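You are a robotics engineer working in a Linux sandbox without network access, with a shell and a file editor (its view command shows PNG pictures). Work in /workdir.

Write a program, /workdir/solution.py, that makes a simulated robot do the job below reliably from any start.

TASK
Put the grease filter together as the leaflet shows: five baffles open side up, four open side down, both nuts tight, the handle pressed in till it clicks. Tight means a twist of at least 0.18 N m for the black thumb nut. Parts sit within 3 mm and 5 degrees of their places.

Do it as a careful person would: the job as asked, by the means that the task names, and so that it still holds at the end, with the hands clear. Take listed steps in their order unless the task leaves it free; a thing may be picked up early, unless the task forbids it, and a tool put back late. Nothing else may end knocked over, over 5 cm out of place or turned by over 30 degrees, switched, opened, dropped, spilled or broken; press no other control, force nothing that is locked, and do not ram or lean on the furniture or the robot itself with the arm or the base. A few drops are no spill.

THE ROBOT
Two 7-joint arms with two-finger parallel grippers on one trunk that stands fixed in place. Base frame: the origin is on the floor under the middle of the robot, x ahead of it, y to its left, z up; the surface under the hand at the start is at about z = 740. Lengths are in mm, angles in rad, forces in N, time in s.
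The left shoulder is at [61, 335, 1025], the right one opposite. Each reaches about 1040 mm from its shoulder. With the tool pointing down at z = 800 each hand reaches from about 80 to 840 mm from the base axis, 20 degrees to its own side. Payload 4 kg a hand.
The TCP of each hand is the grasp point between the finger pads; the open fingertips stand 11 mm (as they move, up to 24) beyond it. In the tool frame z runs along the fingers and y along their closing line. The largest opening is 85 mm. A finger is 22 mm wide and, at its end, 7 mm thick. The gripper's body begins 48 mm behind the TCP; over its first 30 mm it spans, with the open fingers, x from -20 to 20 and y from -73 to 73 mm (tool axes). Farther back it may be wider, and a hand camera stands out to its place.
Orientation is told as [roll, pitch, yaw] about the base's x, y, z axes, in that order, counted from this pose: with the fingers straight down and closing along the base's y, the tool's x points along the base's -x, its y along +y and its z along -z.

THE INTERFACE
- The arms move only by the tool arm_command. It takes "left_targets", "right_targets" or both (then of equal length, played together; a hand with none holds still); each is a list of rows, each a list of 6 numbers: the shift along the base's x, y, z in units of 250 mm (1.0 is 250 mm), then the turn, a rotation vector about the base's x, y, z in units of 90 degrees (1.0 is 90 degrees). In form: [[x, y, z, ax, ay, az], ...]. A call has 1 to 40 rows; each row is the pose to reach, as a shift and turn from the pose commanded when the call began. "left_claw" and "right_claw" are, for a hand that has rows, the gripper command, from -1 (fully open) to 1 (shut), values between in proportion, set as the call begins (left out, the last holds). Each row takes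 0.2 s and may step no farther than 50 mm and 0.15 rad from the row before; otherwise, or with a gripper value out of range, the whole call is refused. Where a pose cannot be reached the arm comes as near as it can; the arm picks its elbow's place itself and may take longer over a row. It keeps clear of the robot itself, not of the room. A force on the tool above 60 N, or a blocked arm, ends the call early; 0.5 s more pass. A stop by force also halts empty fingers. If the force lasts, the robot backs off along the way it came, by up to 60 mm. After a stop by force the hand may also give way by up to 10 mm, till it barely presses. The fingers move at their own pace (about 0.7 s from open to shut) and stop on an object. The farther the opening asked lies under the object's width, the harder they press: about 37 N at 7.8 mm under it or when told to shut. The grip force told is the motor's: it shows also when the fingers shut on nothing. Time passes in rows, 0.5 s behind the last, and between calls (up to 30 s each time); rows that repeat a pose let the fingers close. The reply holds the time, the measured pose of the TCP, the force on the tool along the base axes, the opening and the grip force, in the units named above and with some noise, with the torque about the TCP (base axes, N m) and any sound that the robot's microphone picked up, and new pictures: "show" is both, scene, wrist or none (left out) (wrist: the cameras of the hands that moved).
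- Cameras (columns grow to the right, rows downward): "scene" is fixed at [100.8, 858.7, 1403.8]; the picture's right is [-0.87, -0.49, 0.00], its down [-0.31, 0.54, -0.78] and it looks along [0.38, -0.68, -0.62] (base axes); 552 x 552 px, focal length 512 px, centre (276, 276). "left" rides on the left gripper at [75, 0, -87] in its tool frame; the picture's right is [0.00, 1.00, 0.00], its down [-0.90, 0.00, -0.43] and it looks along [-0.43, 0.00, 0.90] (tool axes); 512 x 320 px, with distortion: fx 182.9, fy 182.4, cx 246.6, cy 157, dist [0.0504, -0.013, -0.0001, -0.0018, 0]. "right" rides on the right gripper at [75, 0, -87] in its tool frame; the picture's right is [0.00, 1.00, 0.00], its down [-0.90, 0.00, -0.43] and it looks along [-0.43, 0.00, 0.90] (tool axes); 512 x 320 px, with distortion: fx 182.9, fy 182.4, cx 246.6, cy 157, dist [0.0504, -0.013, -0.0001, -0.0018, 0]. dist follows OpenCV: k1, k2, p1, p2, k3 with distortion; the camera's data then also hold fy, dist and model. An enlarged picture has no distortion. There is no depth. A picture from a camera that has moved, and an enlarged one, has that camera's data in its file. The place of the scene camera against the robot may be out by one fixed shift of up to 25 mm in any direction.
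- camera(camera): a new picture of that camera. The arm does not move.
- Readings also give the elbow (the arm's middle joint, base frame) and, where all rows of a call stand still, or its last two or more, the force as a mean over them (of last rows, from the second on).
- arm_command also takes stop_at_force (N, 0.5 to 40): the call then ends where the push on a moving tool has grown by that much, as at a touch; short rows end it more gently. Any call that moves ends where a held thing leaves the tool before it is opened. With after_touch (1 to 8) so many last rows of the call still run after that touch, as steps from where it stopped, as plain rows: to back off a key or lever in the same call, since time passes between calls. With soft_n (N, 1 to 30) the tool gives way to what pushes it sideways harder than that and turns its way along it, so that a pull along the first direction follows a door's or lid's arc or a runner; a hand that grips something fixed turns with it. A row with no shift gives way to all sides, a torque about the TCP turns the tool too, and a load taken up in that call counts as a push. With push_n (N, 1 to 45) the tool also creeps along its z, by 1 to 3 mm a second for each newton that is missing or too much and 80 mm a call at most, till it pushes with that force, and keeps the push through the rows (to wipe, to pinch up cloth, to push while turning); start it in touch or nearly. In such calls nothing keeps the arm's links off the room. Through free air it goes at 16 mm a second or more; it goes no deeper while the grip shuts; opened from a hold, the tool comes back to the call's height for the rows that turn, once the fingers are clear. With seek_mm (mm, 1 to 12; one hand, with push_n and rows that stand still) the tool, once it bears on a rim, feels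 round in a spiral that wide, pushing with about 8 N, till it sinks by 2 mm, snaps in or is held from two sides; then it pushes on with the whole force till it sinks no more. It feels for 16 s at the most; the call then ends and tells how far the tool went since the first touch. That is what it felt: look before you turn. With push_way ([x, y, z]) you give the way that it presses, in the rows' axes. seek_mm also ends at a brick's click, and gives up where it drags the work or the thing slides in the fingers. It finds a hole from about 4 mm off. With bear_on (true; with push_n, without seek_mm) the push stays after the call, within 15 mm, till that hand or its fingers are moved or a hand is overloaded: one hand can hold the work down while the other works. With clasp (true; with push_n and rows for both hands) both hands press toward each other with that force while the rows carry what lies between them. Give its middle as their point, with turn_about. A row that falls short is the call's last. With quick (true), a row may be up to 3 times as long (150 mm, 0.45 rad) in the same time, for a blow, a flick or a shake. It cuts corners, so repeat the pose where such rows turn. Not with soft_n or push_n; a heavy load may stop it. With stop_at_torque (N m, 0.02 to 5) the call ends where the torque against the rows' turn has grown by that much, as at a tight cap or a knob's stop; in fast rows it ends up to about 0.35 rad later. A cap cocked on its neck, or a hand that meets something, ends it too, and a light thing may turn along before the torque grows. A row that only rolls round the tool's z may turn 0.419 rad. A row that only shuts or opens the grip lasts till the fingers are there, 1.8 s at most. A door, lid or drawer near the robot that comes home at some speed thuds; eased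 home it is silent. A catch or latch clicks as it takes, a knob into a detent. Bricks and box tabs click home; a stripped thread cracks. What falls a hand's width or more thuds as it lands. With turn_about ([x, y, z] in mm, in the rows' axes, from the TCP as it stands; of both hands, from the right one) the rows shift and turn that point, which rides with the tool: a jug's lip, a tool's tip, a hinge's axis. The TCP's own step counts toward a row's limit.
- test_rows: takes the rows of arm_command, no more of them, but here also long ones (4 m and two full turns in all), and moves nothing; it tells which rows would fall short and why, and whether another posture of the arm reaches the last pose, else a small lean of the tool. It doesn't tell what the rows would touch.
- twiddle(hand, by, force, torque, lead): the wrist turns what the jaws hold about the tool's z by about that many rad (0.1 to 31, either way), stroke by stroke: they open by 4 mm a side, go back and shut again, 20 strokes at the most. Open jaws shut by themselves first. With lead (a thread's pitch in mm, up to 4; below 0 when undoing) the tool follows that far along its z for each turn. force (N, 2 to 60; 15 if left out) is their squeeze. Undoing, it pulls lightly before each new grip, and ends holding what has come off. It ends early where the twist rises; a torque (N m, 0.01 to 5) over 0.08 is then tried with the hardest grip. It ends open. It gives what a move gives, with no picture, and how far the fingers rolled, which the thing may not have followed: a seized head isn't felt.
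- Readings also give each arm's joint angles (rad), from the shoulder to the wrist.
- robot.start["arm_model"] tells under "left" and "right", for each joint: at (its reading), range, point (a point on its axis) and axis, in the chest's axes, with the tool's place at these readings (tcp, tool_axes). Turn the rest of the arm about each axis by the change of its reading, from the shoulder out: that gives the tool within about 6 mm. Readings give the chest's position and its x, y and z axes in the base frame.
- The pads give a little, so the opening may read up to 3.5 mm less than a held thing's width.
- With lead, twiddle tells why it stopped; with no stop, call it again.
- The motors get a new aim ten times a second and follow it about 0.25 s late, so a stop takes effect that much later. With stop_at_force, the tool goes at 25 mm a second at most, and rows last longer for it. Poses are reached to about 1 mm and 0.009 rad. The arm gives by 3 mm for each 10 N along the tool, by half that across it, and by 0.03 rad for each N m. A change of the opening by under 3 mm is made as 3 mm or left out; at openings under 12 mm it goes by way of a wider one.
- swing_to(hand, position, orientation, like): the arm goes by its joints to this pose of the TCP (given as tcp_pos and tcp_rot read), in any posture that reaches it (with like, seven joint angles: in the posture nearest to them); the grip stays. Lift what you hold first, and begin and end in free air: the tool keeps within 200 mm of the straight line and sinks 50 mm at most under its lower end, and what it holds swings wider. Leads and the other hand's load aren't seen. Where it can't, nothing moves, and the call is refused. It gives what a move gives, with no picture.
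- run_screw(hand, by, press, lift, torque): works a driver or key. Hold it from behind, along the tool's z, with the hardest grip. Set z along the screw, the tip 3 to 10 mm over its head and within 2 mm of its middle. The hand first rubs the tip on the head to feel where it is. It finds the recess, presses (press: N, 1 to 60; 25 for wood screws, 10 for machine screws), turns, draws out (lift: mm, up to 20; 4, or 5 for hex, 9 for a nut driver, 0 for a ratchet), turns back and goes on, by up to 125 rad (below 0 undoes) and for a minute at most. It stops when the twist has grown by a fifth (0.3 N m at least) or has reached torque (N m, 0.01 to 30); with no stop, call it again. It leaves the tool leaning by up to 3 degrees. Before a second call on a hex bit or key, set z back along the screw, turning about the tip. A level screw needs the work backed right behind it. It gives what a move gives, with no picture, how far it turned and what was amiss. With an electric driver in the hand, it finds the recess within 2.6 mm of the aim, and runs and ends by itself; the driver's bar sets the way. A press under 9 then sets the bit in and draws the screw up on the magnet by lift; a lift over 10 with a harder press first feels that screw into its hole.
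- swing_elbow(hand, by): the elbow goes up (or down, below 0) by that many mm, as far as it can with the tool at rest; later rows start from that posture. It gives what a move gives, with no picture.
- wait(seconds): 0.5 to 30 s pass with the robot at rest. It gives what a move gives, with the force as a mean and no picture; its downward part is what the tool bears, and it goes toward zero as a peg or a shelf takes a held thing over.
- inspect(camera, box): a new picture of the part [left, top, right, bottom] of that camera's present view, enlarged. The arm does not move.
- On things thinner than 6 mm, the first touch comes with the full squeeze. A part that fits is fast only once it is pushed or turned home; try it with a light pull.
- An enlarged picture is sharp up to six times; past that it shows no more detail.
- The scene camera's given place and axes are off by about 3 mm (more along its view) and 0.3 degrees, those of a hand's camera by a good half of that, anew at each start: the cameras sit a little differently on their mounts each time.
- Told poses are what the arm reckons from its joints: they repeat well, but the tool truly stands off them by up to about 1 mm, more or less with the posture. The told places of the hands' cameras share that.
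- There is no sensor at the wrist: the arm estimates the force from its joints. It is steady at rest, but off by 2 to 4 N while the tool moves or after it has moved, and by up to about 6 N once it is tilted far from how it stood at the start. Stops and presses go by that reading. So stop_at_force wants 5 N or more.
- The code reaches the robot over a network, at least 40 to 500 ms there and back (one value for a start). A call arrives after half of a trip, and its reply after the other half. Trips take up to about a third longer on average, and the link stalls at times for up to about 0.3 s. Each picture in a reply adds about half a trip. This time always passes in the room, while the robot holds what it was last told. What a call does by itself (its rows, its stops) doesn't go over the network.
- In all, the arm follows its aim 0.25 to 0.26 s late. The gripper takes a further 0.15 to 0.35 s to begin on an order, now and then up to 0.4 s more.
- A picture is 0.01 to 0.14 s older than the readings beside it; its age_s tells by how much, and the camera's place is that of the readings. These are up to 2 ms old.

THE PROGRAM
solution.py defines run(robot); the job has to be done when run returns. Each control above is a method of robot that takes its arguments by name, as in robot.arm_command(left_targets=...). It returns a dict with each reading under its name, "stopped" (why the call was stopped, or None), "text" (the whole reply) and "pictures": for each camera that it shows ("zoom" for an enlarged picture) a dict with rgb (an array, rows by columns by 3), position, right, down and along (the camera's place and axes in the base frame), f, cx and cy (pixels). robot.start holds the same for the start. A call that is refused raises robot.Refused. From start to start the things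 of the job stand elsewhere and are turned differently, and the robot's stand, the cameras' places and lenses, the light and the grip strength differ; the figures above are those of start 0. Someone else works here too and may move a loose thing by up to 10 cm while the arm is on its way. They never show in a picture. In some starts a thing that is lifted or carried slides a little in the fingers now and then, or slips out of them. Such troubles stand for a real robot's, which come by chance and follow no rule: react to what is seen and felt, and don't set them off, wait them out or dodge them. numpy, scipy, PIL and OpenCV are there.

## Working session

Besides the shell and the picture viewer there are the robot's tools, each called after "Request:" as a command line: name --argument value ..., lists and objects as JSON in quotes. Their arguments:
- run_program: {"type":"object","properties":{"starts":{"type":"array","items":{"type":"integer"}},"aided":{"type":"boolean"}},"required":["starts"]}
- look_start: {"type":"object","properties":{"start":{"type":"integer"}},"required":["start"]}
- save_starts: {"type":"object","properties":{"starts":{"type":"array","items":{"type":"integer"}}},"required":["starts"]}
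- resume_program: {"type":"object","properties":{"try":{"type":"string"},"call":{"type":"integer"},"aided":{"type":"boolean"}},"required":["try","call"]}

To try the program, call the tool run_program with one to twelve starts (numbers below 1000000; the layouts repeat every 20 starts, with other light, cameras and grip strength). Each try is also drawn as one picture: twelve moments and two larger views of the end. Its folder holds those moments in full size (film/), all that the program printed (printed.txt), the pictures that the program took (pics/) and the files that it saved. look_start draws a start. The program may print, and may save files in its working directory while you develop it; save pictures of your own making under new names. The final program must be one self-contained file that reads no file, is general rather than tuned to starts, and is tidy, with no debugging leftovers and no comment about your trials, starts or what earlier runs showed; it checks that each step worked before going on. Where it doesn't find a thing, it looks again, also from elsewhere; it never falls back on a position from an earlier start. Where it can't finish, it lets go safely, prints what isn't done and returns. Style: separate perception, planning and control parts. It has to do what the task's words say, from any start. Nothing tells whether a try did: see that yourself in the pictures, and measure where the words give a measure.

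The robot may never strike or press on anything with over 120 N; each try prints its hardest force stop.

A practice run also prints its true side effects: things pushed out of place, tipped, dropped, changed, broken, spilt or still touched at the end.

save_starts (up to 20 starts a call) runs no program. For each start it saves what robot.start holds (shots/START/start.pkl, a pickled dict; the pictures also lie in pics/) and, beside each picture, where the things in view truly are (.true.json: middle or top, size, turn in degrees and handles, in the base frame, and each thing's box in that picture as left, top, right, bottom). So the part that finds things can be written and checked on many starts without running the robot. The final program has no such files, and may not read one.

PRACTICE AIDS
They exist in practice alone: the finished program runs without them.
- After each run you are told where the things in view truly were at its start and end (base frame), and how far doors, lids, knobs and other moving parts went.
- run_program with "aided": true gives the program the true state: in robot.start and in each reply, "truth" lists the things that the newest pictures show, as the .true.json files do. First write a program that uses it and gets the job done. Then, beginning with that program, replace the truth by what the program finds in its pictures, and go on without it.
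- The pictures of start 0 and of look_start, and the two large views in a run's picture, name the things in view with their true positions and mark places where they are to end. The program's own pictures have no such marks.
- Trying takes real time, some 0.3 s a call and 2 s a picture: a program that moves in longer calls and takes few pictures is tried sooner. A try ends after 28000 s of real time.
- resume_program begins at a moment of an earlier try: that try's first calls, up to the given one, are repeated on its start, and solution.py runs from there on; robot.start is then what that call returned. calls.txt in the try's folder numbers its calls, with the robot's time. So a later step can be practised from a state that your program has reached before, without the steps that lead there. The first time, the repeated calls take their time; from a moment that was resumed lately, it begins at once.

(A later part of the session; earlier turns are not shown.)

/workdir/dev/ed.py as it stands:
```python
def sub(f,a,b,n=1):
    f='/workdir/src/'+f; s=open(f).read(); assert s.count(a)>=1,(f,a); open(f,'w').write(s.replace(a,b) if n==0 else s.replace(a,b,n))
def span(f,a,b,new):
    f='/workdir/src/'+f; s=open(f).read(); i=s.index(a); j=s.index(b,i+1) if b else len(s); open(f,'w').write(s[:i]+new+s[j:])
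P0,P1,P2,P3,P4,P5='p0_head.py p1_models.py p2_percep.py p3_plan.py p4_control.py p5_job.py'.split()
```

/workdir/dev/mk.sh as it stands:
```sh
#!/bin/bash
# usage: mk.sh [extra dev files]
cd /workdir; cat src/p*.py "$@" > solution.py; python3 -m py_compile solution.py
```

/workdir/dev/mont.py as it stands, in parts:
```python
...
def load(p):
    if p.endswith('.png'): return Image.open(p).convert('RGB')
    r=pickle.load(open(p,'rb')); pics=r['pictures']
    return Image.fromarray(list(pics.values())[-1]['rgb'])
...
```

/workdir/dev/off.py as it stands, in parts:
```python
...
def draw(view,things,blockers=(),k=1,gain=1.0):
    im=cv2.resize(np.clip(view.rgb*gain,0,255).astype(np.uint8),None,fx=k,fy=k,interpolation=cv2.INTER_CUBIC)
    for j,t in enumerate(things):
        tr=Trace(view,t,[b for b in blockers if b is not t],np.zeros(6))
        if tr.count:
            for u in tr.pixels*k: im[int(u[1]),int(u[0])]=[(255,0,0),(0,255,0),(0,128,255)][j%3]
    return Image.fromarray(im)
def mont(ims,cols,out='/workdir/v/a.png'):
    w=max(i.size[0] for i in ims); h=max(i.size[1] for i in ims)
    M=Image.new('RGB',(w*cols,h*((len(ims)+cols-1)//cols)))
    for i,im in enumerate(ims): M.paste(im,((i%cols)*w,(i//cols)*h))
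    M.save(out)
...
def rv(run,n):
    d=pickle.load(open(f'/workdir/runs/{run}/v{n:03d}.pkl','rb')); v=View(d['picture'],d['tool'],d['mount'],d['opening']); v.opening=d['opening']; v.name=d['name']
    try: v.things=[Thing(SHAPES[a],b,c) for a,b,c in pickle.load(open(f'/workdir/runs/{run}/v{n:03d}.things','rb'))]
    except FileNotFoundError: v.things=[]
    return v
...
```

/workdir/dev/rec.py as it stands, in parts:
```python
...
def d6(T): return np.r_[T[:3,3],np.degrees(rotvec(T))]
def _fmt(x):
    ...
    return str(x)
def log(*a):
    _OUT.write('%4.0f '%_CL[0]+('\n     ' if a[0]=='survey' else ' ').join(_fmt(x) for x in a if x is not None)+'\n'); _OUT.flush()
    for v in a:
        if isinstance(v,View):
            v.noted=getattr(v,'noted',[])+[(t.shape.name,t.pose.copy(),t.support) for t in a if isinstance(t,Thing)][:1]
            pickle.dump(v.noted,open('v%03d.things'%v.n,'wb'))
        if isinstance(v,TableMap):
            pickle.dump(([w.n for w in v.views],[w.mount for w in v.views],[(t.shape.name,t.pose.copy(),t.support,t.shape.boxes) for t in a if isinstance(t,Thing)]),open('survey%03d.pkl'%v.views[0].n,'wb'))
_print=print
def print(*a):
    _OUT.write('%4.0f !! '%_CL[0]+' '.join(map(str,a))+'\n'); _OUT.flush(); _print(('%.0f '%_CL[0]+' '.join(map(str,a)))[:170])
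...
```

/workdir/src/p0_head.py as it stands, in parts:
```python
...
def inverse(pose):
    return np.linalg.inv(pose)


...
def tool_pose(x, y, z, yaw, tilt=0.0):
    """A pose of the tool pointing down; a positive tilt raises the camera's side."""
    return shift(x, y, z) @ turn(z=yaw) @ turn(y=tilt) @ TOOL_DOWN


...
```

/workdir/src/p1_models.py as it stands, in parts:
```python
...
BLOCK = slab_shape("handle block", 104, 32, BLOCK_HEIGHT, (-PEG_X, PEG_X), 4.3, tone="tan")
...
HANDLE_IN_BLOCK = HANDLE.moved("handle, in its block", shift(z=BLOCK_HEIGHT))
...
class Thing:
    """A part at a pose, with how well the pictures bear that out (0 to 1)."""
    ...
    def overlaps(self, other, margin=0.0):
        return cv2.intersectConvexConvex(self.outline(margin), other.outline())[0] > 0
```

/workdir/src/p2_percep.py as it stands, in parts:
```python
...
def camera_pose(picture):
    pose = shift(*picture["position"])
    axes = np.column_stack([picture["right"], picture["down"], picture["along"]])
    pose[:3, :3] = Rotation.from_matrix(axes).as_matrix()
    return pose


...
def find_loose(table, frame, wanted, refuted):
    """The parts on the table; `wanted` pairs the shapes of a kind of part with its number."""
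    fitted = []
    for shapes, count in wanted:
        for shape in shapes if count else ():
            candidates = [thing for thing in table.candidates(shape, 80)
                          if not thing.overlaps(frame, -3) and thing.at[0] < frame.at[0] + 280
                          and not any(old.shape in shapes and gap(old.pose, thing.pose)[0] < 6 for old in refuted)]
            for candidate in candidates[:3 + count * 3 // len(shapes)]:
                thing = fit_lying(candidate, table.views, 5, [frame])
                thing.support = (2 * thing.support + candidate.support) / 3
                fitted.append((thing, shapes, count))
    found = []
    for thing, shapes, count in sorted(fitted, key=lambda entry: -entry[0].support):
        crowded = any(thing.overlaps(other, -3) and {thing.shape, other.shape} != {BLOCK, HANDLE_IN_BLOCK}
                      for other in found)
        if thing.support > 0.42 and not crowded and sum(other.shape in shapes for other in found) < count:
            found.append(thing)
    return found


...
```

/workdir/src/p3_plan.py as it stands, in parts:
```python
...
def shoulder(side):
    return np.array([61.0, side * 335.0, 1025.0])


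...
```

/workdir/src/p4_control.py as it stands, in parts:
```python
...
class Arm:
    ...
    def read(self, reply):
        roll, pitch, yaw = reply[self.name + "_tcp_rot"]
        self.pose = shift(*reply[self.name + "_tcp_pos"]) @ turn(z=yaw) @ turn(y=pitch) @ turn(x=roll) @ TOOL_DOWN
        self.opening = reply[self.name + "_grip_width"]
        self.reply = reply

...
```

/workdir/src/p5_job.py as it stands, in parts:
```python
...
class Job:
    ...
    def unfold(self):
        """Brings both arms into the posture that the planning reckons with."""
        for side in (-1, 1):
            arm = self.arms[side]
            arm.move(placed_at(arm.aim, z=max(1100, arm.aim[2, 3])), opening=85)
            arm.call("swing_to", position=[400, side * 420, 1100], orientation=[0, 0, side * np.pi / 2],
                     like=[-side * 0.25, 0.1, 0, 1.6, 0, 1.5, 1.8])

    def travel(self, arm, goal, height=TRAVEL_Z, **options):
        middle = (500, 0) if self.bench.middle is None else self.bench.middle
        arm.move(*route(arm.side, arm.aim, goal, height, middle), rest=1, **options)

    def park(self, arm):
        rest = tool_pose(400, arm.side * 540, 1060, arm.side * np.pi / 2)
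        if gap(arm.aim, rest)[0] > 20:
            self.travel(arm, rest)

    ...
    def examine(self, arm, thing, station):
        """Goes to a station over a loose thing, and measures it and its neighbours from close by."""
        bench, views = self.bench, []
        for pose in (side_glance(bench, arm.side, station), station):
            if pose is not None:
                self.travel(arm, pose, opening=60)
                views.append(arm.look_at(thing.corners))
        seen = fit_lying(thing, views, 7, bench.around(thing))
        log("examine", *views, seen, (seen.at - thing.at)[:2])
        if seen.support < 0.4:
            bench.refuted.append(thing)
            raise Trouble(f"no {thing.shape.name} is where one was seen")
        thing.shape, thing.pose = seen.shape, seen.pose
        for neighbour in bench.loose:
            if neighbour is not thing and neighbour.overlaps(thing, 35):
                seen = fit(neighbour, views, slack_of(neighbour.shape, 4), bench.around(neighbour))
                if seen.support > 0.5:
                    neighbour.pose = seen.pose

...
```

```bash
cd /workdir; python3 - <<'E'
exec(open('/workdir/dev/ed.py').read())
sub(P2,'''        crowded = any(thing.overlaps(other, -3) and {thing.shape, other.shape} != {BLOCK, HANDLE_IN_BLOCK}
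                      for other in found)
        if thing.support > 0.42 and not crowded and sum(other.shape in shapes for other in found) < count:
            found.append(thing)
    return found
''','''        if (thing.support > (0.62 if thing.shape.tone else 0.45)
                and not any(thing.overlaps(other, -3) for other in found)
                and sum(other.shape in shapes for other in found) < count):
            found.append(thing)
    return found + [Thing(BLOCK, thing.pose) for thing in found if thing.shape is HANDLE_IN_BLOCK]
''')
sub(P5,"if seen.support < 0.4:\n            bench.refuted","if seen.support < 0.45:\n            bench.refuted")
s=open('dev/rec.py').read()
s=s.replace("def log(*a):\n","def log(*a):\n    if a[0]=='settle': _OUT.write('       ~%s\\n'%_fmt(a[1])); return\n")
s=s.replace("for v in a:\n        if isinstance(v,View):","for v in a:\n        if isinstance(v,View) and len(getattr(v,'noted',[]))<6:")
open('dev/rec.py','w').write(s)
E
dev/mk.sh dev/rec.py
```

```text
(no output)
```

Request:
run_program --starts '[23,24,26,27,28,29]'

```text
start 23: the program ran to its end; ended at 1205 s after 556 calls; force stops 0; side effects: none; picture: runs/016_start23/film.png
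truly, at the start (base frame, mm): filter frame middle [518.0, 69.0, 768.0], turned 170.0 degrees; steel baffle middle [483.0, 252.0, 749.0], turned -100.0 degrees; steel baffle middle [613.0, 327.0, 749.0], turned -87.0 degrees; steel baffle middle [517.0, 393.0, 749.0], turned -89.0 degrees; steel baffle middle [562.0, 451.0, 749.0], turned -91.0 degrees; steel baffle middle [540.0, 603.0, 749.0], turned -77.0 degrees; steel baffle middle [529.0, -105.0, 749.0], turned -90.0 degrees; steel baffle middle [500.0, -193.0, 749.0], turned -90.0 degrees; steel baffle middle [565.0, -250.0, 749.0], turned -87.0 degrees; steel baffle middle [571.0, -356.0, 749.0], turned -82.0 degrees; clamp bar middle [336.0, 493.0, 746.0], turned 107.0 degrees; black thumb nut middle [314.0, -2.0, 747.0], turned 135.0 degrees; black thumb nut middle [296.0, -140.0, 747.0], turned 53.0 degrees; black filter handle middle [367.0, -135.0, 765.0], turned -97.0 degrees; handle block middle [367.0, -135.0, 747.0], turned -97.0 degrees; leaflet middle [811.0, 51.0, 873.0], turned -93.0 degrees
truly, at the end (base frame, mm): filter frame middle [520.0, 61.0, 768.0], turned 170.0 degrees; steel baffle middle [421.0, 79.0, 752.0], turned -11.0 degrees; steel baffle middle [619.0, 43.0, 752.0], turned -10.0 degrees; steel baffle middle [570.0, 52.0, 752.0], turned -10.0 degrees; steel baffle middle [521.0, 62.0, 752.0], turned -10.0 degrees; steel baffle middle [471.0, 70.0, 752.0], turned -11.0 degrees; steel baffle middle [446.0, 74.0, 761.0], turned -10.0 degrees; steel baffle middle [594.0, 48.0, 761.0], turned 170.0 degrees; steel baffle middle [496.0, 66.0, 761.0], turned -10.0 degrees; steel baffle middle [545.0, 58.0, 761.0], turned -10.0 degrees; clamp bar middle [521.0, 61.0, 777.0],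 turned 170.0 degrees; black thumb nut middle [645.0, 38.0, 790.0], turned 114.0 degrees; black thumb nut middle [395.0, 84.0, 790.0], turned 27.0 degrees; black filter handle middle [521.0, 61.0, 794.0], turned -10.0 degrees; long black divider middle [422.0, -600.0, 768.0], turned -90.0 degrees; short white divider middle [474.0, -600.0, 768.0], turned 90.0 degrees
184 Setback with the inner baffles, open side up: the grip is not as wide as the part
1205 The filter is assembled.
real 693 s, cpu 92 s, 107 pictures

start 24: the program ran to its end; ended at 1750 s after 831 calls; force stops 0; side effects: none; picture: runs/016_start24/film.png
truly, at the start (base frame, mm): filter frame middle [662.0, 115.0, 768.0], turned -3.0 degrees; steel baffle middle [670.0, 272.0, 749.0], turned -93.0 degrees; steel baffle middle [673.0, 338.0, 749.0], turned -91.0 degrees; steel baffle middle [665.0, 392.0, 749.0], turned -90.0 degrees; steel baffle middle [622.0, 452.0, 749.0], turned -89.0 degrees; steel baffle middle [731.0, 555.0, 749.0], turned 119.0 degrees; steel baffle middle [611.0, -73.0, 749.0], turned -97.0 degrees; steel baffle middle [642.0, -159.0, 749.0], turned -89.0 degrees; steel baffle middle [721.0, -239.0, 749.0], turned -76.0 degrees; steel baffle middle [630.0, -332.0, 749.0], turned -79.0 degrees; clamp bar middle [486.0, 365.0, 746.0], turned 91.0 degrees; black thumb nut middle [441.0, 30.0, 747.0], turned -84.0 degrees; black thumb nut middle [427.0, -297.0, 747.0], turned -113.0 degrees; black filter handle middle [435.0, -179.0, 747.0], turned 78.0 degrees; handle block middle [500.0, -250.0, 747.0], turned -90.0 degrees
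truly, at the end (base frame, mm): filter frame middle [537.0, 16.0, 768.0], turned 0.0 degrees; steel baffle middle [438.0, 18.0, 752.0], turned 179.0 degrees; steel baffle middle [638.0, 16.0, 752.0], turned 180.0 degrees; steel baffle middle [588.0, 17.0, 752.0], turned 180.0 degrees; steel baffle middle [538.0, 16.0, 752.0], turned -1.0 degrees; steel baffle middle [488.0, 17.0, 752.0], turned 180.0 degrees; steel baffle middle [613.0, 17.0, 761.0], turned 179.0 degrees; steel baffle middle [563.0, 16.0, 761.0], turned 179.0 degrees; steel baffle middle [462.0, 18.0, 761.0], turned 179.0 degrees; steel baffle middle [513.0, 17.0, 761.0], turned -1.0 degrees; clamp bar middle [536.0, 15.0, 777.0], turned 179.0 degrees; black thumb nut middle [410.0, 17.0, 790.0], turned -108.0 degrees; black thumb nut middle [664.0, 15.0, 790.0], turned -122.0 degrees; black filter handle middle [433.0, -180.0, 747.0], turned 78.0 degrees; green marker middle [485.0, -670.0, 756.0], turned -90.0 degrees; long black divider middle [572.0, -600.0, 768.0], turned -90.0 degrees
228 Setback with the inner baffles, open side up: no part for the inner baffles, open side up is to be seen
366 Setback with the inner baffles, open side up: the left arm stopped: stopped in row 9 (left hand): the held thing left the tool; the commanded pose is now the measured
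600 Setback with the baffles, open side down: the right arm stopped: stopped in row 2 (right hand): the held thing left the tool; the commanded pose is now the measured o
800 Setback with the clamp bar: the clamp bar does not go into its seat
1544 Setback with the handle: the right arm stopped: it fell short
1639 Setback with the handle: the right arm stopped: it fell short
1734 Setback with the handle: the right arm stopped: it fell short
1734 Given up: the right arm stopped: it fell short
1750 Not done: handle
real 1067 s, cpu 185 s, 199 pictures

start 26: the program ran to its end; ended at 704 s after 464 calls; force stops 0; side effects: none; picture: runs/016_start26/film.png
truly, at the start (base frame, mm): 
truly, at the end (base frame, mm): 
408 Setback with the baffles, open side down: the baffle, open side down does not go into its seat
547 Setback with the baffles, open side down: the baffle, open side down does not go into its seat
689 Setback with the baffles, open side down: the baffle, open side down does not go into its seat
689 Given up: the baffle, open side down does not go into its seat
703 Not done: baffles, open side down; clamp bar; thumb nuts; handle
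real 461 s, cpu 110 s, 104 pictures

start 27: the program ran to its end; ended at 831 s after 567 calls; force stops 0; side effects: none; picture: runs/016_start27/film.png
truly, at the start (base frame, mm): 
truly, at the end (base frame, mm): filter frame middle [555.0, 32.0, 768.0], turned -90.0 degrees; steel baffle middle [556.0, -69.0, 752.0], turned -90.0 degrees; steel baffle middle [555.0, 132.0, 752.0], turned -90.0 degrees; steel baffle middle [555.0, -19.0, 752.0], turned -90.0 degrees; steel baffle middle [556.0, 82.0, 752.0], turned 90.0 degrees; steel baffle middle [555.0, 32.0, 752.0], turned 90.0 degrees; steel baffle middle [555.0, 107.0, 761.0], turned -90.0 degrees; steel baffle middle [556.0, -43.0, 761.0], turned -90.0 degrees; steel baffle middle [670.0, -310.0, 749.0], turned -94.0 degrees; steel baffle middle [600.0, -398.0, 749.0], turned -75.0 degrees; clamp bar middle [370.0, 264.0, 746.0], turned 77.0 degrees; black thumb nut middle [533.0, 397.0, 747.0], turned 93.0 degrees; black thumb nut middle [344.0, -107.0, 747.0], turned 65.0 degrees; black filter handle middle [416.0, -407.0, 747.0], turned -172.0 degrees; long black divider middle [472.0, -650.0, 768.0], turned -90.0 degrees; short white divider middle [524.0, -650.0, 768.0], turned 90.0 degrees
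248 Setback with the inner baffles, open side up: the left arm stopped: stopped in row 2 (left hand): the held thing left the tool; the commanded pose is now the measured
520 Setback with the baffles, open side down: the baffle, open side down does not go into its seat
668 Setback with the baffles, open side down: the baffle, open side down does not go into its seat
815 Setback with the baffles, open side down: the baffle, open side down does not go into its seat
815 Given up: the baffle, open side down does not go into its seat
831 Not done: baffles, open side down; clamp bar; thumb nuts; handle
real 531 s, cpu 135 s, 127 pictures

start 28: the program ran to its end; ended at 1057 s after 516 calls; force stops 0; side effects: none; picture: runs/016_start28/film.png
truly, at the start (base frame, mm): filter frame middle [546.0, 78.0, 768.0], turned -84.0 degrees; steel baffle middle [566.0, 270.0, 749.0], turned -86.0 degrees; steel baffle middle [565.0, 330.0, 749.0], turned -90.0 degrees; steel baffle middle [558.0, 389.0, 749.0], turned -93.0 degrees; steel baffle middle [580.0, 454.0, 749.0], turned -89.0 degrees; steel baffle middle [592.0, 614.0, 749.0], turned 72.0 degrees; steel baffle middle [514.0, -109.0, 749.0], turned -89.0 degrees; steel baffle middle [595.0, -163.0, 749.0], turned -90.0 degrees; steel baffle middle [617.0, -245.0, 749.0], turned -89.0 degrees; steel baffle middle [534.0, -361.0, 749.0], turned -90.0 degrees; clamp bar middle [392.0, 389.0, 746.0], turned -78.0 degrees; black thumb nut middle [357.0, 142.0, 747.0], turned -143.0 degrees; black thumb nut middle [351.0, -151.0, 747.0], turned -164.0 degrees; black filter handle middle [362.0, 2.0, 747.0], turned -145.0 degrees; handle block middle [400.0, -250.0, 747.0], turned -90.0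 degrees; leaflet middle [814.0, 203.0, 873.0], turned -88.0 degrees
truly, at the end (base frame, mm): filter frame middle [537.0, 74.0, 768.0], turned -84.0 degrees; steel baffle middle [527.0, 173.0, 752.0], turned -84.0 degrees; steel baffle middle [544.0, 23.0, 752.0], turned -84.0 degrees; steel baffle middle [549.0, -26.0, 752.0], turned -84.0 degrees; steel baffle middle [538.0, 74.0, 752.0], turned -84.0 degrees; steel baffle middle [533.0, 123.0, 752.0], turned 96.0 degrees; steel baffle middle [541.0, 50.0, 761.0], turned -84.0 degrees; steel baffle middle [529.0, 149.0, 761.0], turned -84.0 degrees; steel baffle middle [545.0, -1.0, 761.0], turned -84.0 degrees; steel baffle middle [535.0, 99.0, 761.0], turned -84.0 degrees; clamp bar middle [537.0, 73.0, 777.0], turned -84.0 degrees; black thumb nut middle [523.0, 200.0, 790.0], turned 175.0 degrees; black thumb nut middle [551.0, -53.0, 790.0], turned 177.0 degrees; black filter handle middle [537.0, 73.0, 794.0], turned -84.0 degrees; long black divider middle [472.0, -600.0, 768.0], turned -90.0 degrees; short white divider middle [524.0, -600.0, 768.0], turned 90.0 degrees
1057 The filter is assembled.
real 615 s, cpu 61 s, 90 pictures

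start 29: the program ran to its end; ended at 1193 s after 557 calls; force stops 0; side effects: none; picture: runs/016_start29/film.png
truly, at the start (base frame, mm): filter frame middle [486.0, 23.0, 768.0], turned -92.0 degrees; steel baffle middle [339.0, 209.0, 749.0], turned -98.0 degrees; steel baffle middle [449.0, 283.0, 749.0], turned -87.0 degrees; steel baffle middle [350.0, 519.0, 749.0], turned -178.0 degrees; steel baffle middle [508.0, 406.0, 749.0], turned 89.0 degrees; steel baffle middle [551.0, 508.0, 749.0], turned -103.0 degrees; steel baffle middle [534.0, -160.0, 749.0], turned -95.0 degrees; steel baffle middle [468.0, -246.0, 749.0], turned -92.0 degrees; steel baffle middle [461.0, -310.0, 749.0], turned -90.0 degrees; steel baffle middle [465.0, -369.0, 749.0], turned -90.0 degrees; clamp bar middle [236.0, 396.0, 746.0], turned -88.0 degrees; black thumb nut middle [479.0, 202.0, 747.0], turned 117.0 degrees; black thumb nut middle [288.0, 68.0, 747.0], turned -109.0 degrees; black filter handle middle [432.0, -443.0, 747.0], turned 172.0 degrees; handle block middle [300.0, -300.0, 747.0], turned -90.0 degrees; leaflet middle [714.0, 147.0, 873.0], turned -90.0 degrees
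truly, at the end (base frame, mm): filter frame middle [468.0, 23.0, 768.0], turned -92.0 degrees; steel baffle middle [465.0, -78.0, 752.0], turned -92.0 degrees; steel baffle middle [473.0, 123.0, 752.0], turned -92.0 degrees; steel baffle middle [471.0, 73.0, 752.0], turned -93.0 degrees; steel baffle middle [467.0, -27.0, 752.0], turned 88.0 degrees; steel baffle middle [469.0, 23.0, 752.0], turned -92.0 degrees; steel baffle middle [472.0, 98.0, 761.0], turned -92.0 degrees; steel baffle middle [466.0, -52.0, 761.0], turned -92.0 degrees; steel baffle middle [469.0, 48.0, 761.0], turned -92.0 degrees; steel baffle middle [468.0, -1.0, 761.0], turned -92.0 degrees; clamp bar middle [467.0, 23.0, 777.0], turned -92.0 degrees; black thumb nut middle [473.0, 150.0, 790.0], turned 98.0 degrees; black thumb nut middle [463.0, -104.0, 790.0], turned -132.0 degrees; black filter handle middle [467.0, 23.0, 794.0], turned -92.0 degrees; rinse aid box middle [544.0, 685.0, 825.0], turned -90.0 degrees; short white divider middle [424.0, -650.0, 768.0], turned 90.0 degrees
1193 The filter is assembled.
real 671 s, cpu 62 s, 90 pictures
```

```bash
cd /workdir; awk '/plan side -1/{n++} n==3' runs/016_start26/log.txt | cut -c1-130 | head -48; echo; grep -E "plan|lowered" runs/016_start27/log.txt | tail -12 | cut -c1-140
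```

```text
 607 plan side -1 cost 4.8 <down [ 486.2 -189.8  740. ] 2.8 s=0.84> grasp [25.   0.   6.3] tilt 0 w 36 seat [-75.    0.   12.3]
 638 examine #99 #100 <down [ 485.8 -189.5  740. ] 2.9 s=0.85> [-0.4  0.3]
       ~[-0.   0.1  0.3  0.1 -0.1 -0.1]
 645 grip r [ 510.8 -187.9  769.4] w=36.0 F=[-1.0, 1.2, 2.4] 
 649 hold #101 <down [503.4   9.  818.1] 1.8 s=0.80> [-2.1 -0.   0.2  0.  -0.1  0.1]
 649 frame #101 <frame [502.7  83.9 740. ] 91.9 s=0.83> [1.5 1. ]
 650 hold #102 <down [507.7   9.2 784.8] 1.7 s=0.84> [ 0.1 -0.   0.1  0.   0.1 -0. ]
 650 frame #102 <frame [502.6  84.1 740.1] 91.8 s=0.74> [-0.1  0.2]
       ~[ 0.4  0.3 -0.5 -0.  -0.1  0.2]
       ~[ 0.4  0.4 -0.1 -0.  -0.1  0.2]
       ~[-1.  -0.5 -0.  -0.  -0.1  0.2]
       ~[ 0.2 -0.  -0.4  0.2  0.4 -0.3]
       ~[ 0.1  0.1  0.5 -0.  -0.   0.2]
       ~[-0.3 -0.2 -0.6 -0.  -0.   0.2]
       ~[-0.2 -0.2 -0.6 -0.  -0.   0.2]
       ~[ 1.7  0.  -3.2 -0.1  0.6  0.1]
       ~[ 0.5 -0.2 -3.   0.   0.3  0.1]
       ~[ 0.4 -0.3 -3.   0.   0.3  0.2]
       ~[-0.4  0.3 -3.  -0.1  0.1 -0.3]
       ~[-0.2 -0.2 -3.   0.1 -0.2  0.1]
 667 lowered r [530.2   9.7 797.2] w=36.0 F=[-1.0, -0.5, 2.4] touch [ -1.7   0.2 -15.9   0.1  -0.4  -0.1]
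 669 hold #103 <down [507.1  10.3 815.6] 1.8 s=0.83> [ 0.7  0.  -2.7  0.  -6.7 -0. ]
 669 frame #103 <frame [502.9  84.2 739.9] 91.6 s=0.80> [0.3 0.1]
 670 hold #104 <down [506.9  10.5 785.5] 1.4 s=0.79> [ 0.  -0.  -0.1 -0.   0.  -0. ]
 670 frame #104 <frame [502.7  84.1 740. ] 91.9 s=0.80> [-0.2 -0.1]
       ~[-0.5  0.1  0.  -0.2 -0.3  0. ]
       ~[ 0.5 -0.2  0.1  0.   0.1 -0. ]
       ~[ 0.5 -0.2  0.1  0.   0.1 -0. ]
       ~[-0.  -0.1 -0.3 -0.1  0.1 -0. ]
       ~[-0.3  0.  -0.3  0.   0.1 -0. ]
       ~[ 0.   0.7 -2.   0.1  0.1 -0. ]
       ~[ 0.3  0.2 -2.   0.   0.2  0.1]
       ~[-0.1 -0.5 -1.7  0.   0.1  0.1]
       ~[-0.9 -0.6 -1.7  0.1  0.2 -0.1]
       ~[-0.9 -0.6 -1.6  0.1  0.2 -0.1]
       ~[-0.7 -0.4 -1.5 -0.  -0.2 -0.2]
 688 lowered r [533.9   9.9 796.6] w=36.0 F=[0.2, 0.4, 2.7] touch [ -2.8   0.2 -15.6  -0.   -0.3  -0. ]
 689 !! Setback with the baffles, open side down: the baffle, open side down does not go into its seat
 689 !! Given up: the baffle, open side down does not go into its seat
 703 !! Not done: baffles, open side down; clamp bar; thumb nuts; handle

 407 lowered l [529.8 107.7 782.9] w=36.0 F=[2.3, 0.4, 4.0] touch [ 0.2 -0.3 -0.4  0.1 -0.1  0.2]
 412 plan side -1 cost 4.8 <down [ 558.4 -240.   740. ] 177.1 s=0.78> grasp [-25.    0.    6.3] tilt 0 w 36 seat [-75.    0.   12.3]
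 456 lowered r [582.7 -42.6 781.9] w=36.0 F=[-1.0, -0.6, 2.4]  [-0.3  0.  -0.  -0.2 -0.1  0. ]
 461 plan side -1 cost 2.0 <down [ 673.5 -307.7  740. ] 176.7 s=0.72> grasp [0.  0.  6.3] tilt 0 w 36 seat [25.   0.  12.3]
 501 lowered r [559.5  55.9 794.5] w=36.0 F=[0.0, 0.0, 2.3] touch [  0.2   1.  -12.5   0.   -0.1   0.3]
 518 lowered r [561.9  56.9 794. ] w=36.0 F=[0.6, -1.4, 2.3] touch [ -1.4   0.1 -12.7   0.   -0.1  -0.1]
 580 plan side -1 cost 2.0 <down [ 670.4 -306.2  740. ] 176.3 s=0.70> grasp [0.  0.  6.3] tilt 0 w 36 seat [25.   0.  12.3]
 646 lowered r [558.4  57.3 794.8] w=36.0 F=[-0.7, -1.2, 2.3] touch [ -0.8  -0.2 -12.5  -0.   -0.1   0.1]
 667 lowered r [561.1  56.9 794.2] w=36.0 F=[0.3, -0.9, 1.0] touch [ -2.2  -0.  -12.4  -0.    0.2  -0.2]
 726 plan side -1 cost 2.0 <down [ 670.3 -306.7  740. ] 176.3 s=0.69> grasp [0.  0.  6.3] tilt 0 w 36 seat [25.   0.  12.3]
 790 lowered r [559.3  57.  794.7] w=36.0 F=[1.2, -0.8, 0.2] touch [ -0.1   0.2 -12.6   0.1  -0.1   0.3]
 814 lowered r [562.   56.6 794. ] w=36.0 F=[-0.8, -0.4, 2.6] touch [ -1.5   0.5 -12.5  -0.   -0.2   0.1]
```

```bash
cd /workdir; grep -E "hold #|frame #" runs/016_start27/log.txt | tail -8 | cut -c1-120;  python3 - <<'E'
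exec(open('/workdir/dev/off.py').read())
ims=[]
for run,n in (('016_start26',100),('016_start26',102),('016_start27',123),('016_start27',125)):
    v=rv(run,n); T=v.things
    im=draw(v,T,T,k=1.5,gain=190/np.percentile(v.grey,90)); ImageDraw.Draw(im).text((3,3),run+' '+str(n),fill=(255,255,0)); ims.append(im)
mont(ims,2)
E
```

```text
 772 hold #124 <down [557.7  56.7 818.3] -179.5 s=0.74> [ 0.4 -0.1 -0.3 -0.  -0.   0.2]
 772 frame #124 <frame [557.   32.  739.5] 90.3 s=0.89> [ 2.  -1.1]
 774 hold #125 <down [557.6  56.7 785.3] -179.5 s=0.92> [ 2.1  0.  -0.2  0.   0.   0. ]
 774 frame #125 <frame [557.   32.3 739.5] 90.4 s=0.86> [0.  0.2]
 791 hold #126 <down [560.9  56.5 818. ] -179.5 s=0.92> [-1.4 -0.   0.4 -0.   7.7 -0.1]
 791 frame #126 <frame [557.2  31.9 739.4] 90.4 s=0.88> [ 0.2 -0.4]
 794 hold #127 <down [559.7  56.4 784.1] -179.4 s=0.88> [-0.   0.  -0.2 -0.  -0.   0. ]
 794 frame #127 <frame [557.1  32.1 739.2] 90.4 s=0.87> [-0.1  0.2]
```

View /workdir/v/a.png

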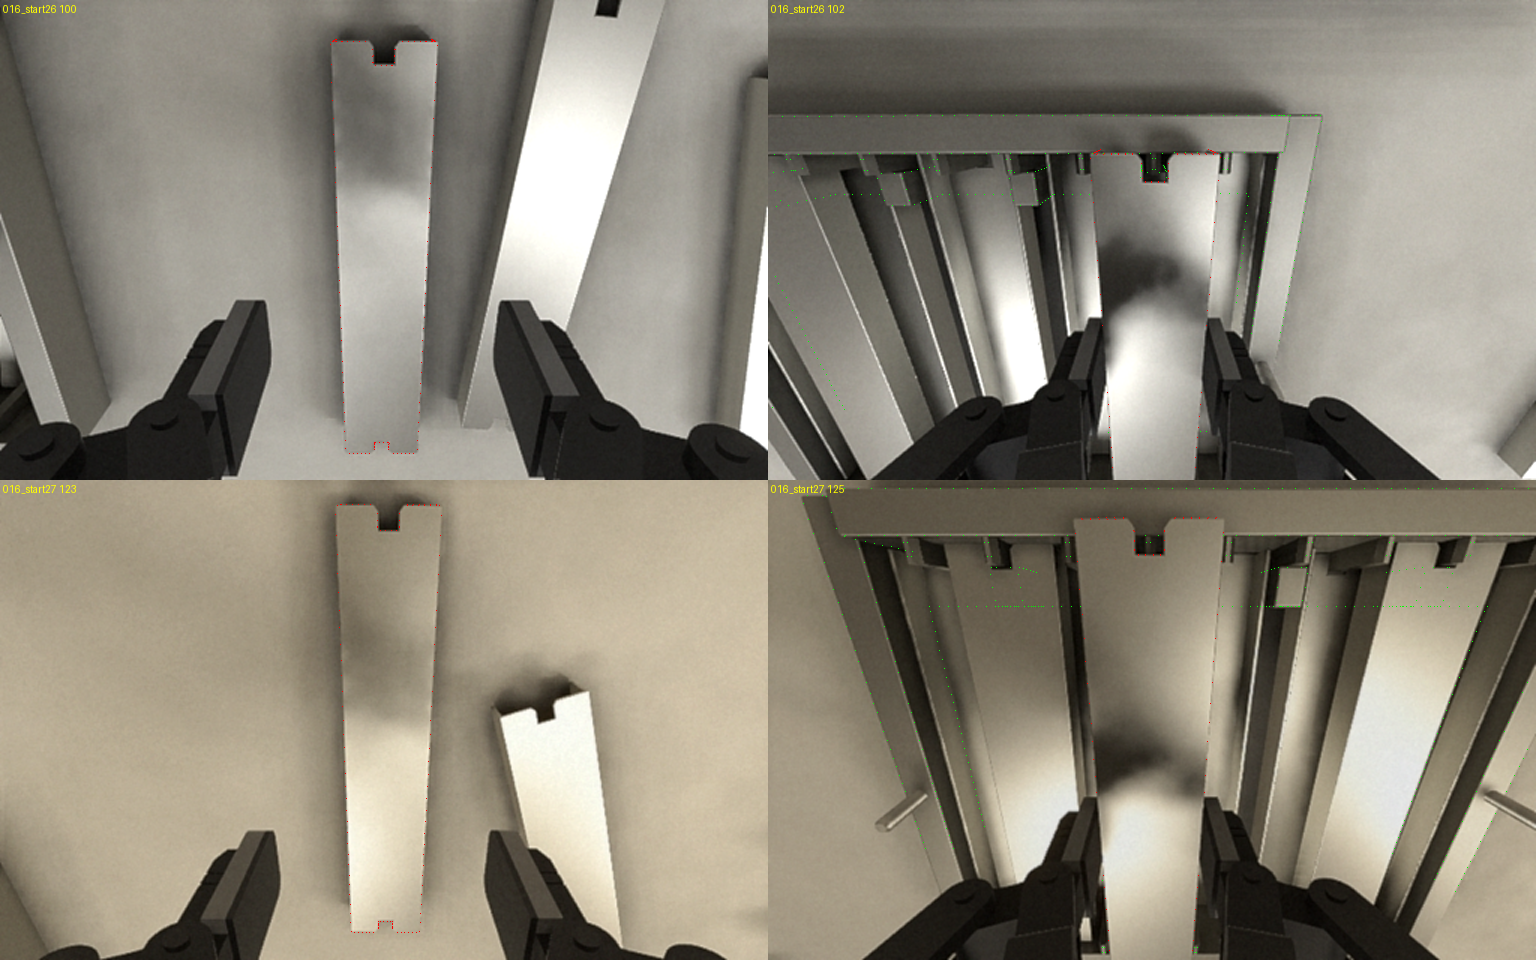

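```bash
cd /workdir; cat > dev/t12.py <<'E'
exec(open('/workdir/dev/off.py').read())
import re
np.set_printoptions(precision=1)
def nums(s): return np.array([float(x) for x in re.findall(r'-?\d+\.?\d*',s)])
for run in sys.argv[1:]:
    ns,ms,T=pickle.load(open(f'/workdir/runs/{run}/survey001.pkl','rb')); print(run,'mounts r',ms[0][:3,3],'l',ms[-1][:3,3]); st=None
    for l in open(f'/workdir/runs/{run}/log.txt'):
        w=l.split()
        if len(w)<2: continue
        if w[1]=='plan': st=dict(side=w[3],kind=w[6],g=re.search(r'grasp \[(.*?)\]',l)[1].split()[:2],h=np.zeros(6),z=[])
        if not st: continue
        if w[1]=='hold': st['h']+=nums(l.split('>')[1]); st['n']=int(w[2][1:]); st['yaw']=float(re.search(r'\] (\S+) s=',l)[1])
        if w[1]=='frame':
            st['z'].append(nums(l.split('[')[1].split(']')[0])[2])
            if 'low' in st:
                v=rv(run,st['n']); d=nums(l.split('>')[1]); ax=v.tool[:2,0]/np.linalg.norm(v.tool[:2,0]); sg=np.sign(ax@[np.cos(np.radians(st['yaw'])),np.sin(np.radians(st['yaw']))])
                way=np.sign((shoulder(int(st['side']))[:2]-v.tool[:2,3])@ax)
                print('  ',st['side'].rjust(2),st['kind'][1:5].ljust(4),' '.join(st['g']).ljust(11),'hold toward cam %.1f z %.1f'%(sg*st['h'][0],st['h'][2]),'fz %.1f'%(st['z'][1]-740),'dip',way,'push %.1f'%(way*d@ax),'low',st['low']); st=None
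        elif w[1]=='lowered': st['low']=nums(l.split('[')[-1])[2]
E
python3 dev/t12.py 016_start26 016_start27 016_start29 016_start28
```

```text
016_start26 mounts r [ 75.7  -1.1 -89. ] l [ 74.6   0.7 -87.3]
    1 up   -25. -16.8  hold toward cam 1.0 z -0.3 fz 0.1 dip -1.0 push 1.2 low 0.6
    1 up   25. -16.8   hold toward cam 0.7 z -0.8 fz -0.1 dip -1.0 push 0.7 low 0.5
    1 up   0. 0.       hold toward cam 0.2 z 0.1 fz 0.1 dip -1.0 push 0.4 low -0.1
    1 up   0. 0.       hold toward cam 0.3 z 0.3 fz 0.1 dip -1.0 push 1.4 low -0.4
    1 up   0. 0.       hold toward cam 1.3 z -0.3 fz -0.1 dip -1.0 push 1.7 low 0.5
    1 down 25. 0.      hold toward cam 0.7 z 0.0 fz 0.2 dip 1.0 push 0.1 low -0.6
   -1 down 25. 0.      hold toward cam -1.8 z -2.7 fz 0.2 dip -1.0 push -0.3 low -16.3
   -1 down 25. 0.      hold toward cam -2.5 z -2.8 fz 0.1 dip -1.0 push -0.2 low -16.7
   -1 down 25. 0.      hold toward cam -1.3 z -2.4 fz 0.1 dip -1.0 push -0.3 low -15.9
016_start27 mounts r [ 74.1   0.  -87. ] l [ 74.8  -0.3 -86.5]
    1 up   -25. -16.8  hold toward cam -0.5 z -0.6 fz -0.3 dip -1.0 push 0.1 low 0.6
    1 up   25. -16.8   hold toward cam -0.1 z -0.3 fz 0.1 dip -1.0 push 0.7 low 0.3
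    1 up   0. 0.       hold toward cam -0.2 z -0.2 fz -0.2 dip -1.0 push 0.2 low -0.2
    1 up   0. 0.       hold toward cam -0.6 z -0.2 fz 0.1 dip -1.0 push 0.1 low 0.2
    1 up   0. 0.       hold toward cam 0.5 z -0.7 fz 0.1 dip 1.0 push 0.8 low 0.4
    1 down 25. 0.      hold toward cam 0.0 z -2.0 fz 0.1 dip 1.0 push 0.5 low -0.4
   -1 down -25. 0.     hold toward cam 0.7 z -0.1 fz -0.7 dip -1.0 push 1.2 low -0.0
   -1 down 0. 0.       hold toward cam -1.3 z 0.1 fz -0.4 dip -1.0 push 0.1 low -12.5
   -1 down 0. 0.       hold toward cam -1.1 z -0.4 fz -0.5 dip -1.0 push 0.1 low -12.5
   -1 down 0. 0.       hold toward cam -1.1 z -0.1 fz -0.5 dip -1.0 push -0.2 low -12.6
016_start29 mounts r [ 73.6  -1.7 -89.1] l [ 75.8  -0.2 -88.3]
    1 up   -25. -16.8  hold toward cam 2.1 z -0.5 fz -0.3 dip -1.0 push 1.1 low -1.7
    1 up   25. -16.8   hold toward cam 1.5 z -0.3 fz -0.1 dip -1.0 push 1.0 low 0.4
    1 up   0. 0.       hold toward cam 1.4 z 0.0 fz -0.1 dip -1.0 push 1.3 low 0.4
    1 up   0. 0.       hold toward cam 1.3 z -2.3 fz -0.2 dip -1.0 push 2.2 low 1.2
    1 up   0. 0.       hold toward cam -0.5 z -0.6 fz -0.2 dip -1.0 push 1.5 low 0.4
   -1 down -25. 0.     hold toward cam 1.5 z -0.1 fz 0.2 dip -1.0 push 1.9 low 0.0
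   -1 down -25. 0.     hold toward cam 1.1 z -0.1 fz -0.4 dip -1.0 push 1.5 low -0.3
   -1 down 0. 0.       hold toward cam 1.2 z 0.1 fz 0.0 dip -1.0 push 2.4 low -0.2
   -1 down 0. 0.       hold toward cam 1.7 z 0.6 fz -0.2 dip -1.0 push 1.9 low -0.6
   -1 clam -0.3 0.     hold toward cam 0.0 z -0.1 fz -0.5 dip -1.0 push 0.2 low -0.3
    1 nut  0. 0.       hold toward cam -0.2 z -0.6 fz -0.5 dip -1.0 push 0.3 low -5.4
    1 nut  0. 0.       hold toward cam -0.1 z -0.7 fz -0.1 dip -1.0 push -0.1 low -5.3
   -1 hand -36. 5.5    hold toward cam -0.9 z -4.3 fz -0.2 dip 1.0 push 0.6 low -11.4
016_start28 mounts r [ 74.8  -0.9 -84.7] l [ 75.    1.7 -88.1]
    1 up   -25. -16.8  hold toward cam -0.1 z -0.2 fz -0.3 dip -1.0 push 0.4 low 0.3
    1 up   25. -16.8   hold toward cam 0.4 z -0.5 fz 0.0 dip -1.0 push 1.0 low 0.4
    1 up   0. 0.       hold toward cam -0.7 z 0.3 fz -0.1 dip -1.0 push 1.4 low -0.7
    1 up   0. 0.       hold toward cam 0.4 z 0.4 fz -0.2 dip -1.0 push 1.3 low -0.4
    1 up   0. 16.8     hold toward cam 0.4 z 0.0 fz -0.2 dip -1.0 push 1.3 low -0.1
   -1 down -25. 0.     hold toward cam 0.5 z 0.0 fz -0.4 dip 1.0 push 0.1 low -0.4
   -1 down 25. 0.      hold toward cam 1.8 z 0.1 fz -0.3 dip -1.0 push 1.7 low 0.1
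   -1 down 0. 0.       hold toward cam 1.6 z 0.0 fz -0.8 dip -1.0 push 2.6 low -0.1
   -1 down 0. 0.       hold toward cam -0.1 z 0.6 fz -0.3 dip 1.0 push 0.0 low -0.6
    1 clam 0. 0.       hold toward cam -0.6 z 0.5 fz -0.2 dip -1.0 push -0.4 low -0.4
   -1 nut  0. 0.       hold toward cam -0.5 z -0.7 fz -0.3 dip 1.0 push -0.5 low -5.2
    1 nut  0. 0.       hold toward cam -0.2 z -0.5 fz -0.1 dip -1.0 push 0.0 low -5.5
    1 hand 36. 5.5     hold toward cam 0.4 z -2.8 fz -0.3 dip 1.0 push -0.2 low -7.9
```

```bash
cd /workdir; cat > dev/x_mount.py <<'E'
def run(robot):
    np.set_printoptions(precision=2)
    job=Job(robot); job.unfold()
    for s,a in job.arms.items():
        _print(a.name,'start',d6(inverse(a.told_mount)@a.told_mount)[:0],a.told_mount[:3,3])
        for x,y,z,yaw in ((400,400,1000,1.5),(550,250,900,0),(550,250,900,1.5),(550,250,900,3.0),(650,300,900,3.0)):
            job.travel(a,tool_pose(x,s*y,z,s*yaw))
            r=robot.inspect(camera=a.name,box=[0,0,512,320]); M=inverse(a.pose)@camera_pose(r['pictures']['zoom'])
            _print('   ',d6(M@inverse(a.told_mount)),d6(inverse(tool_pose(x,s*y,z,s*yaw))@a.pose))
        job.park(a)
    _print(list(r.keys()))
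E
dev/mk.sh dev/rec.py dev/x_mount.py
```

```text
(no output)
```

Request:
run_program --starts '[26]'

```text
start 26: the program ran to its end; ended at 56 s after 26 calls; force stops 0; side effects: none; picture: runs/017_start26/film.png
truly, at the start (base frame, mm): 
truly, at the end (base frame, mm): 
left start [] [ 75.22   0.85 -88.05]
    [-0.78 -0.13  0.49 -0.05  0.04  0.02] [-0.23 -0.38 -0.5   0.11  0.23 -0.06]
    [ 0.56 -0.02 -0.08 -0.06 -0.06 -0.07] [-0.6   0.    0.2  -0.    0.11  0.11]
    [-1.01 -0.2  -0.07  0.02  0.08 -0.04] [-0.51 -0.16  0.3  -0.11  0.06 -0.06]
    [-0.87 -1.17  0.03 -0.04  0.1  -0.01] [ 0.35 -0.35  0.3  -0.11 -0.11  0.06]
    [-0.46 -1.06  0.02 -0.04  0.09  0.01] [-0.21 -0.78  0.4  -0.11 -0.11  0.06]
right start [] [ 73.95   0.6  -87.1 ]
    [ 1.64  0.4   0.1  -0.11 -0.02  0.07] [ 0.58  0.24  0.5  -0.17  0.17 -0.17]
    [-0.06  0.1  -0.1   0.04 -0.18 -0.05] [-0.5   0.6   0.9   0.    0.11  0.  ]
    [ 1.77  0.38 -0.01 -0.09 -0.08  0.03] [-0.21  0.09  0.6   0.29  0.23 -0.06]
    [ 2.04 -1.04  0.31 -0.06  0.01  0.04] [ 0.38  0.16 -0.2   0.    0.   -0.23]
    [ 2.4  -1.43  0.21 -0.05  0.13  0.05] [-0.17  0.48  0.7  -0.   -0.11 -0.23]
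['stopped', 'text', '1.03 times; it has an f, cx and cy of its own', 'pictures']
```

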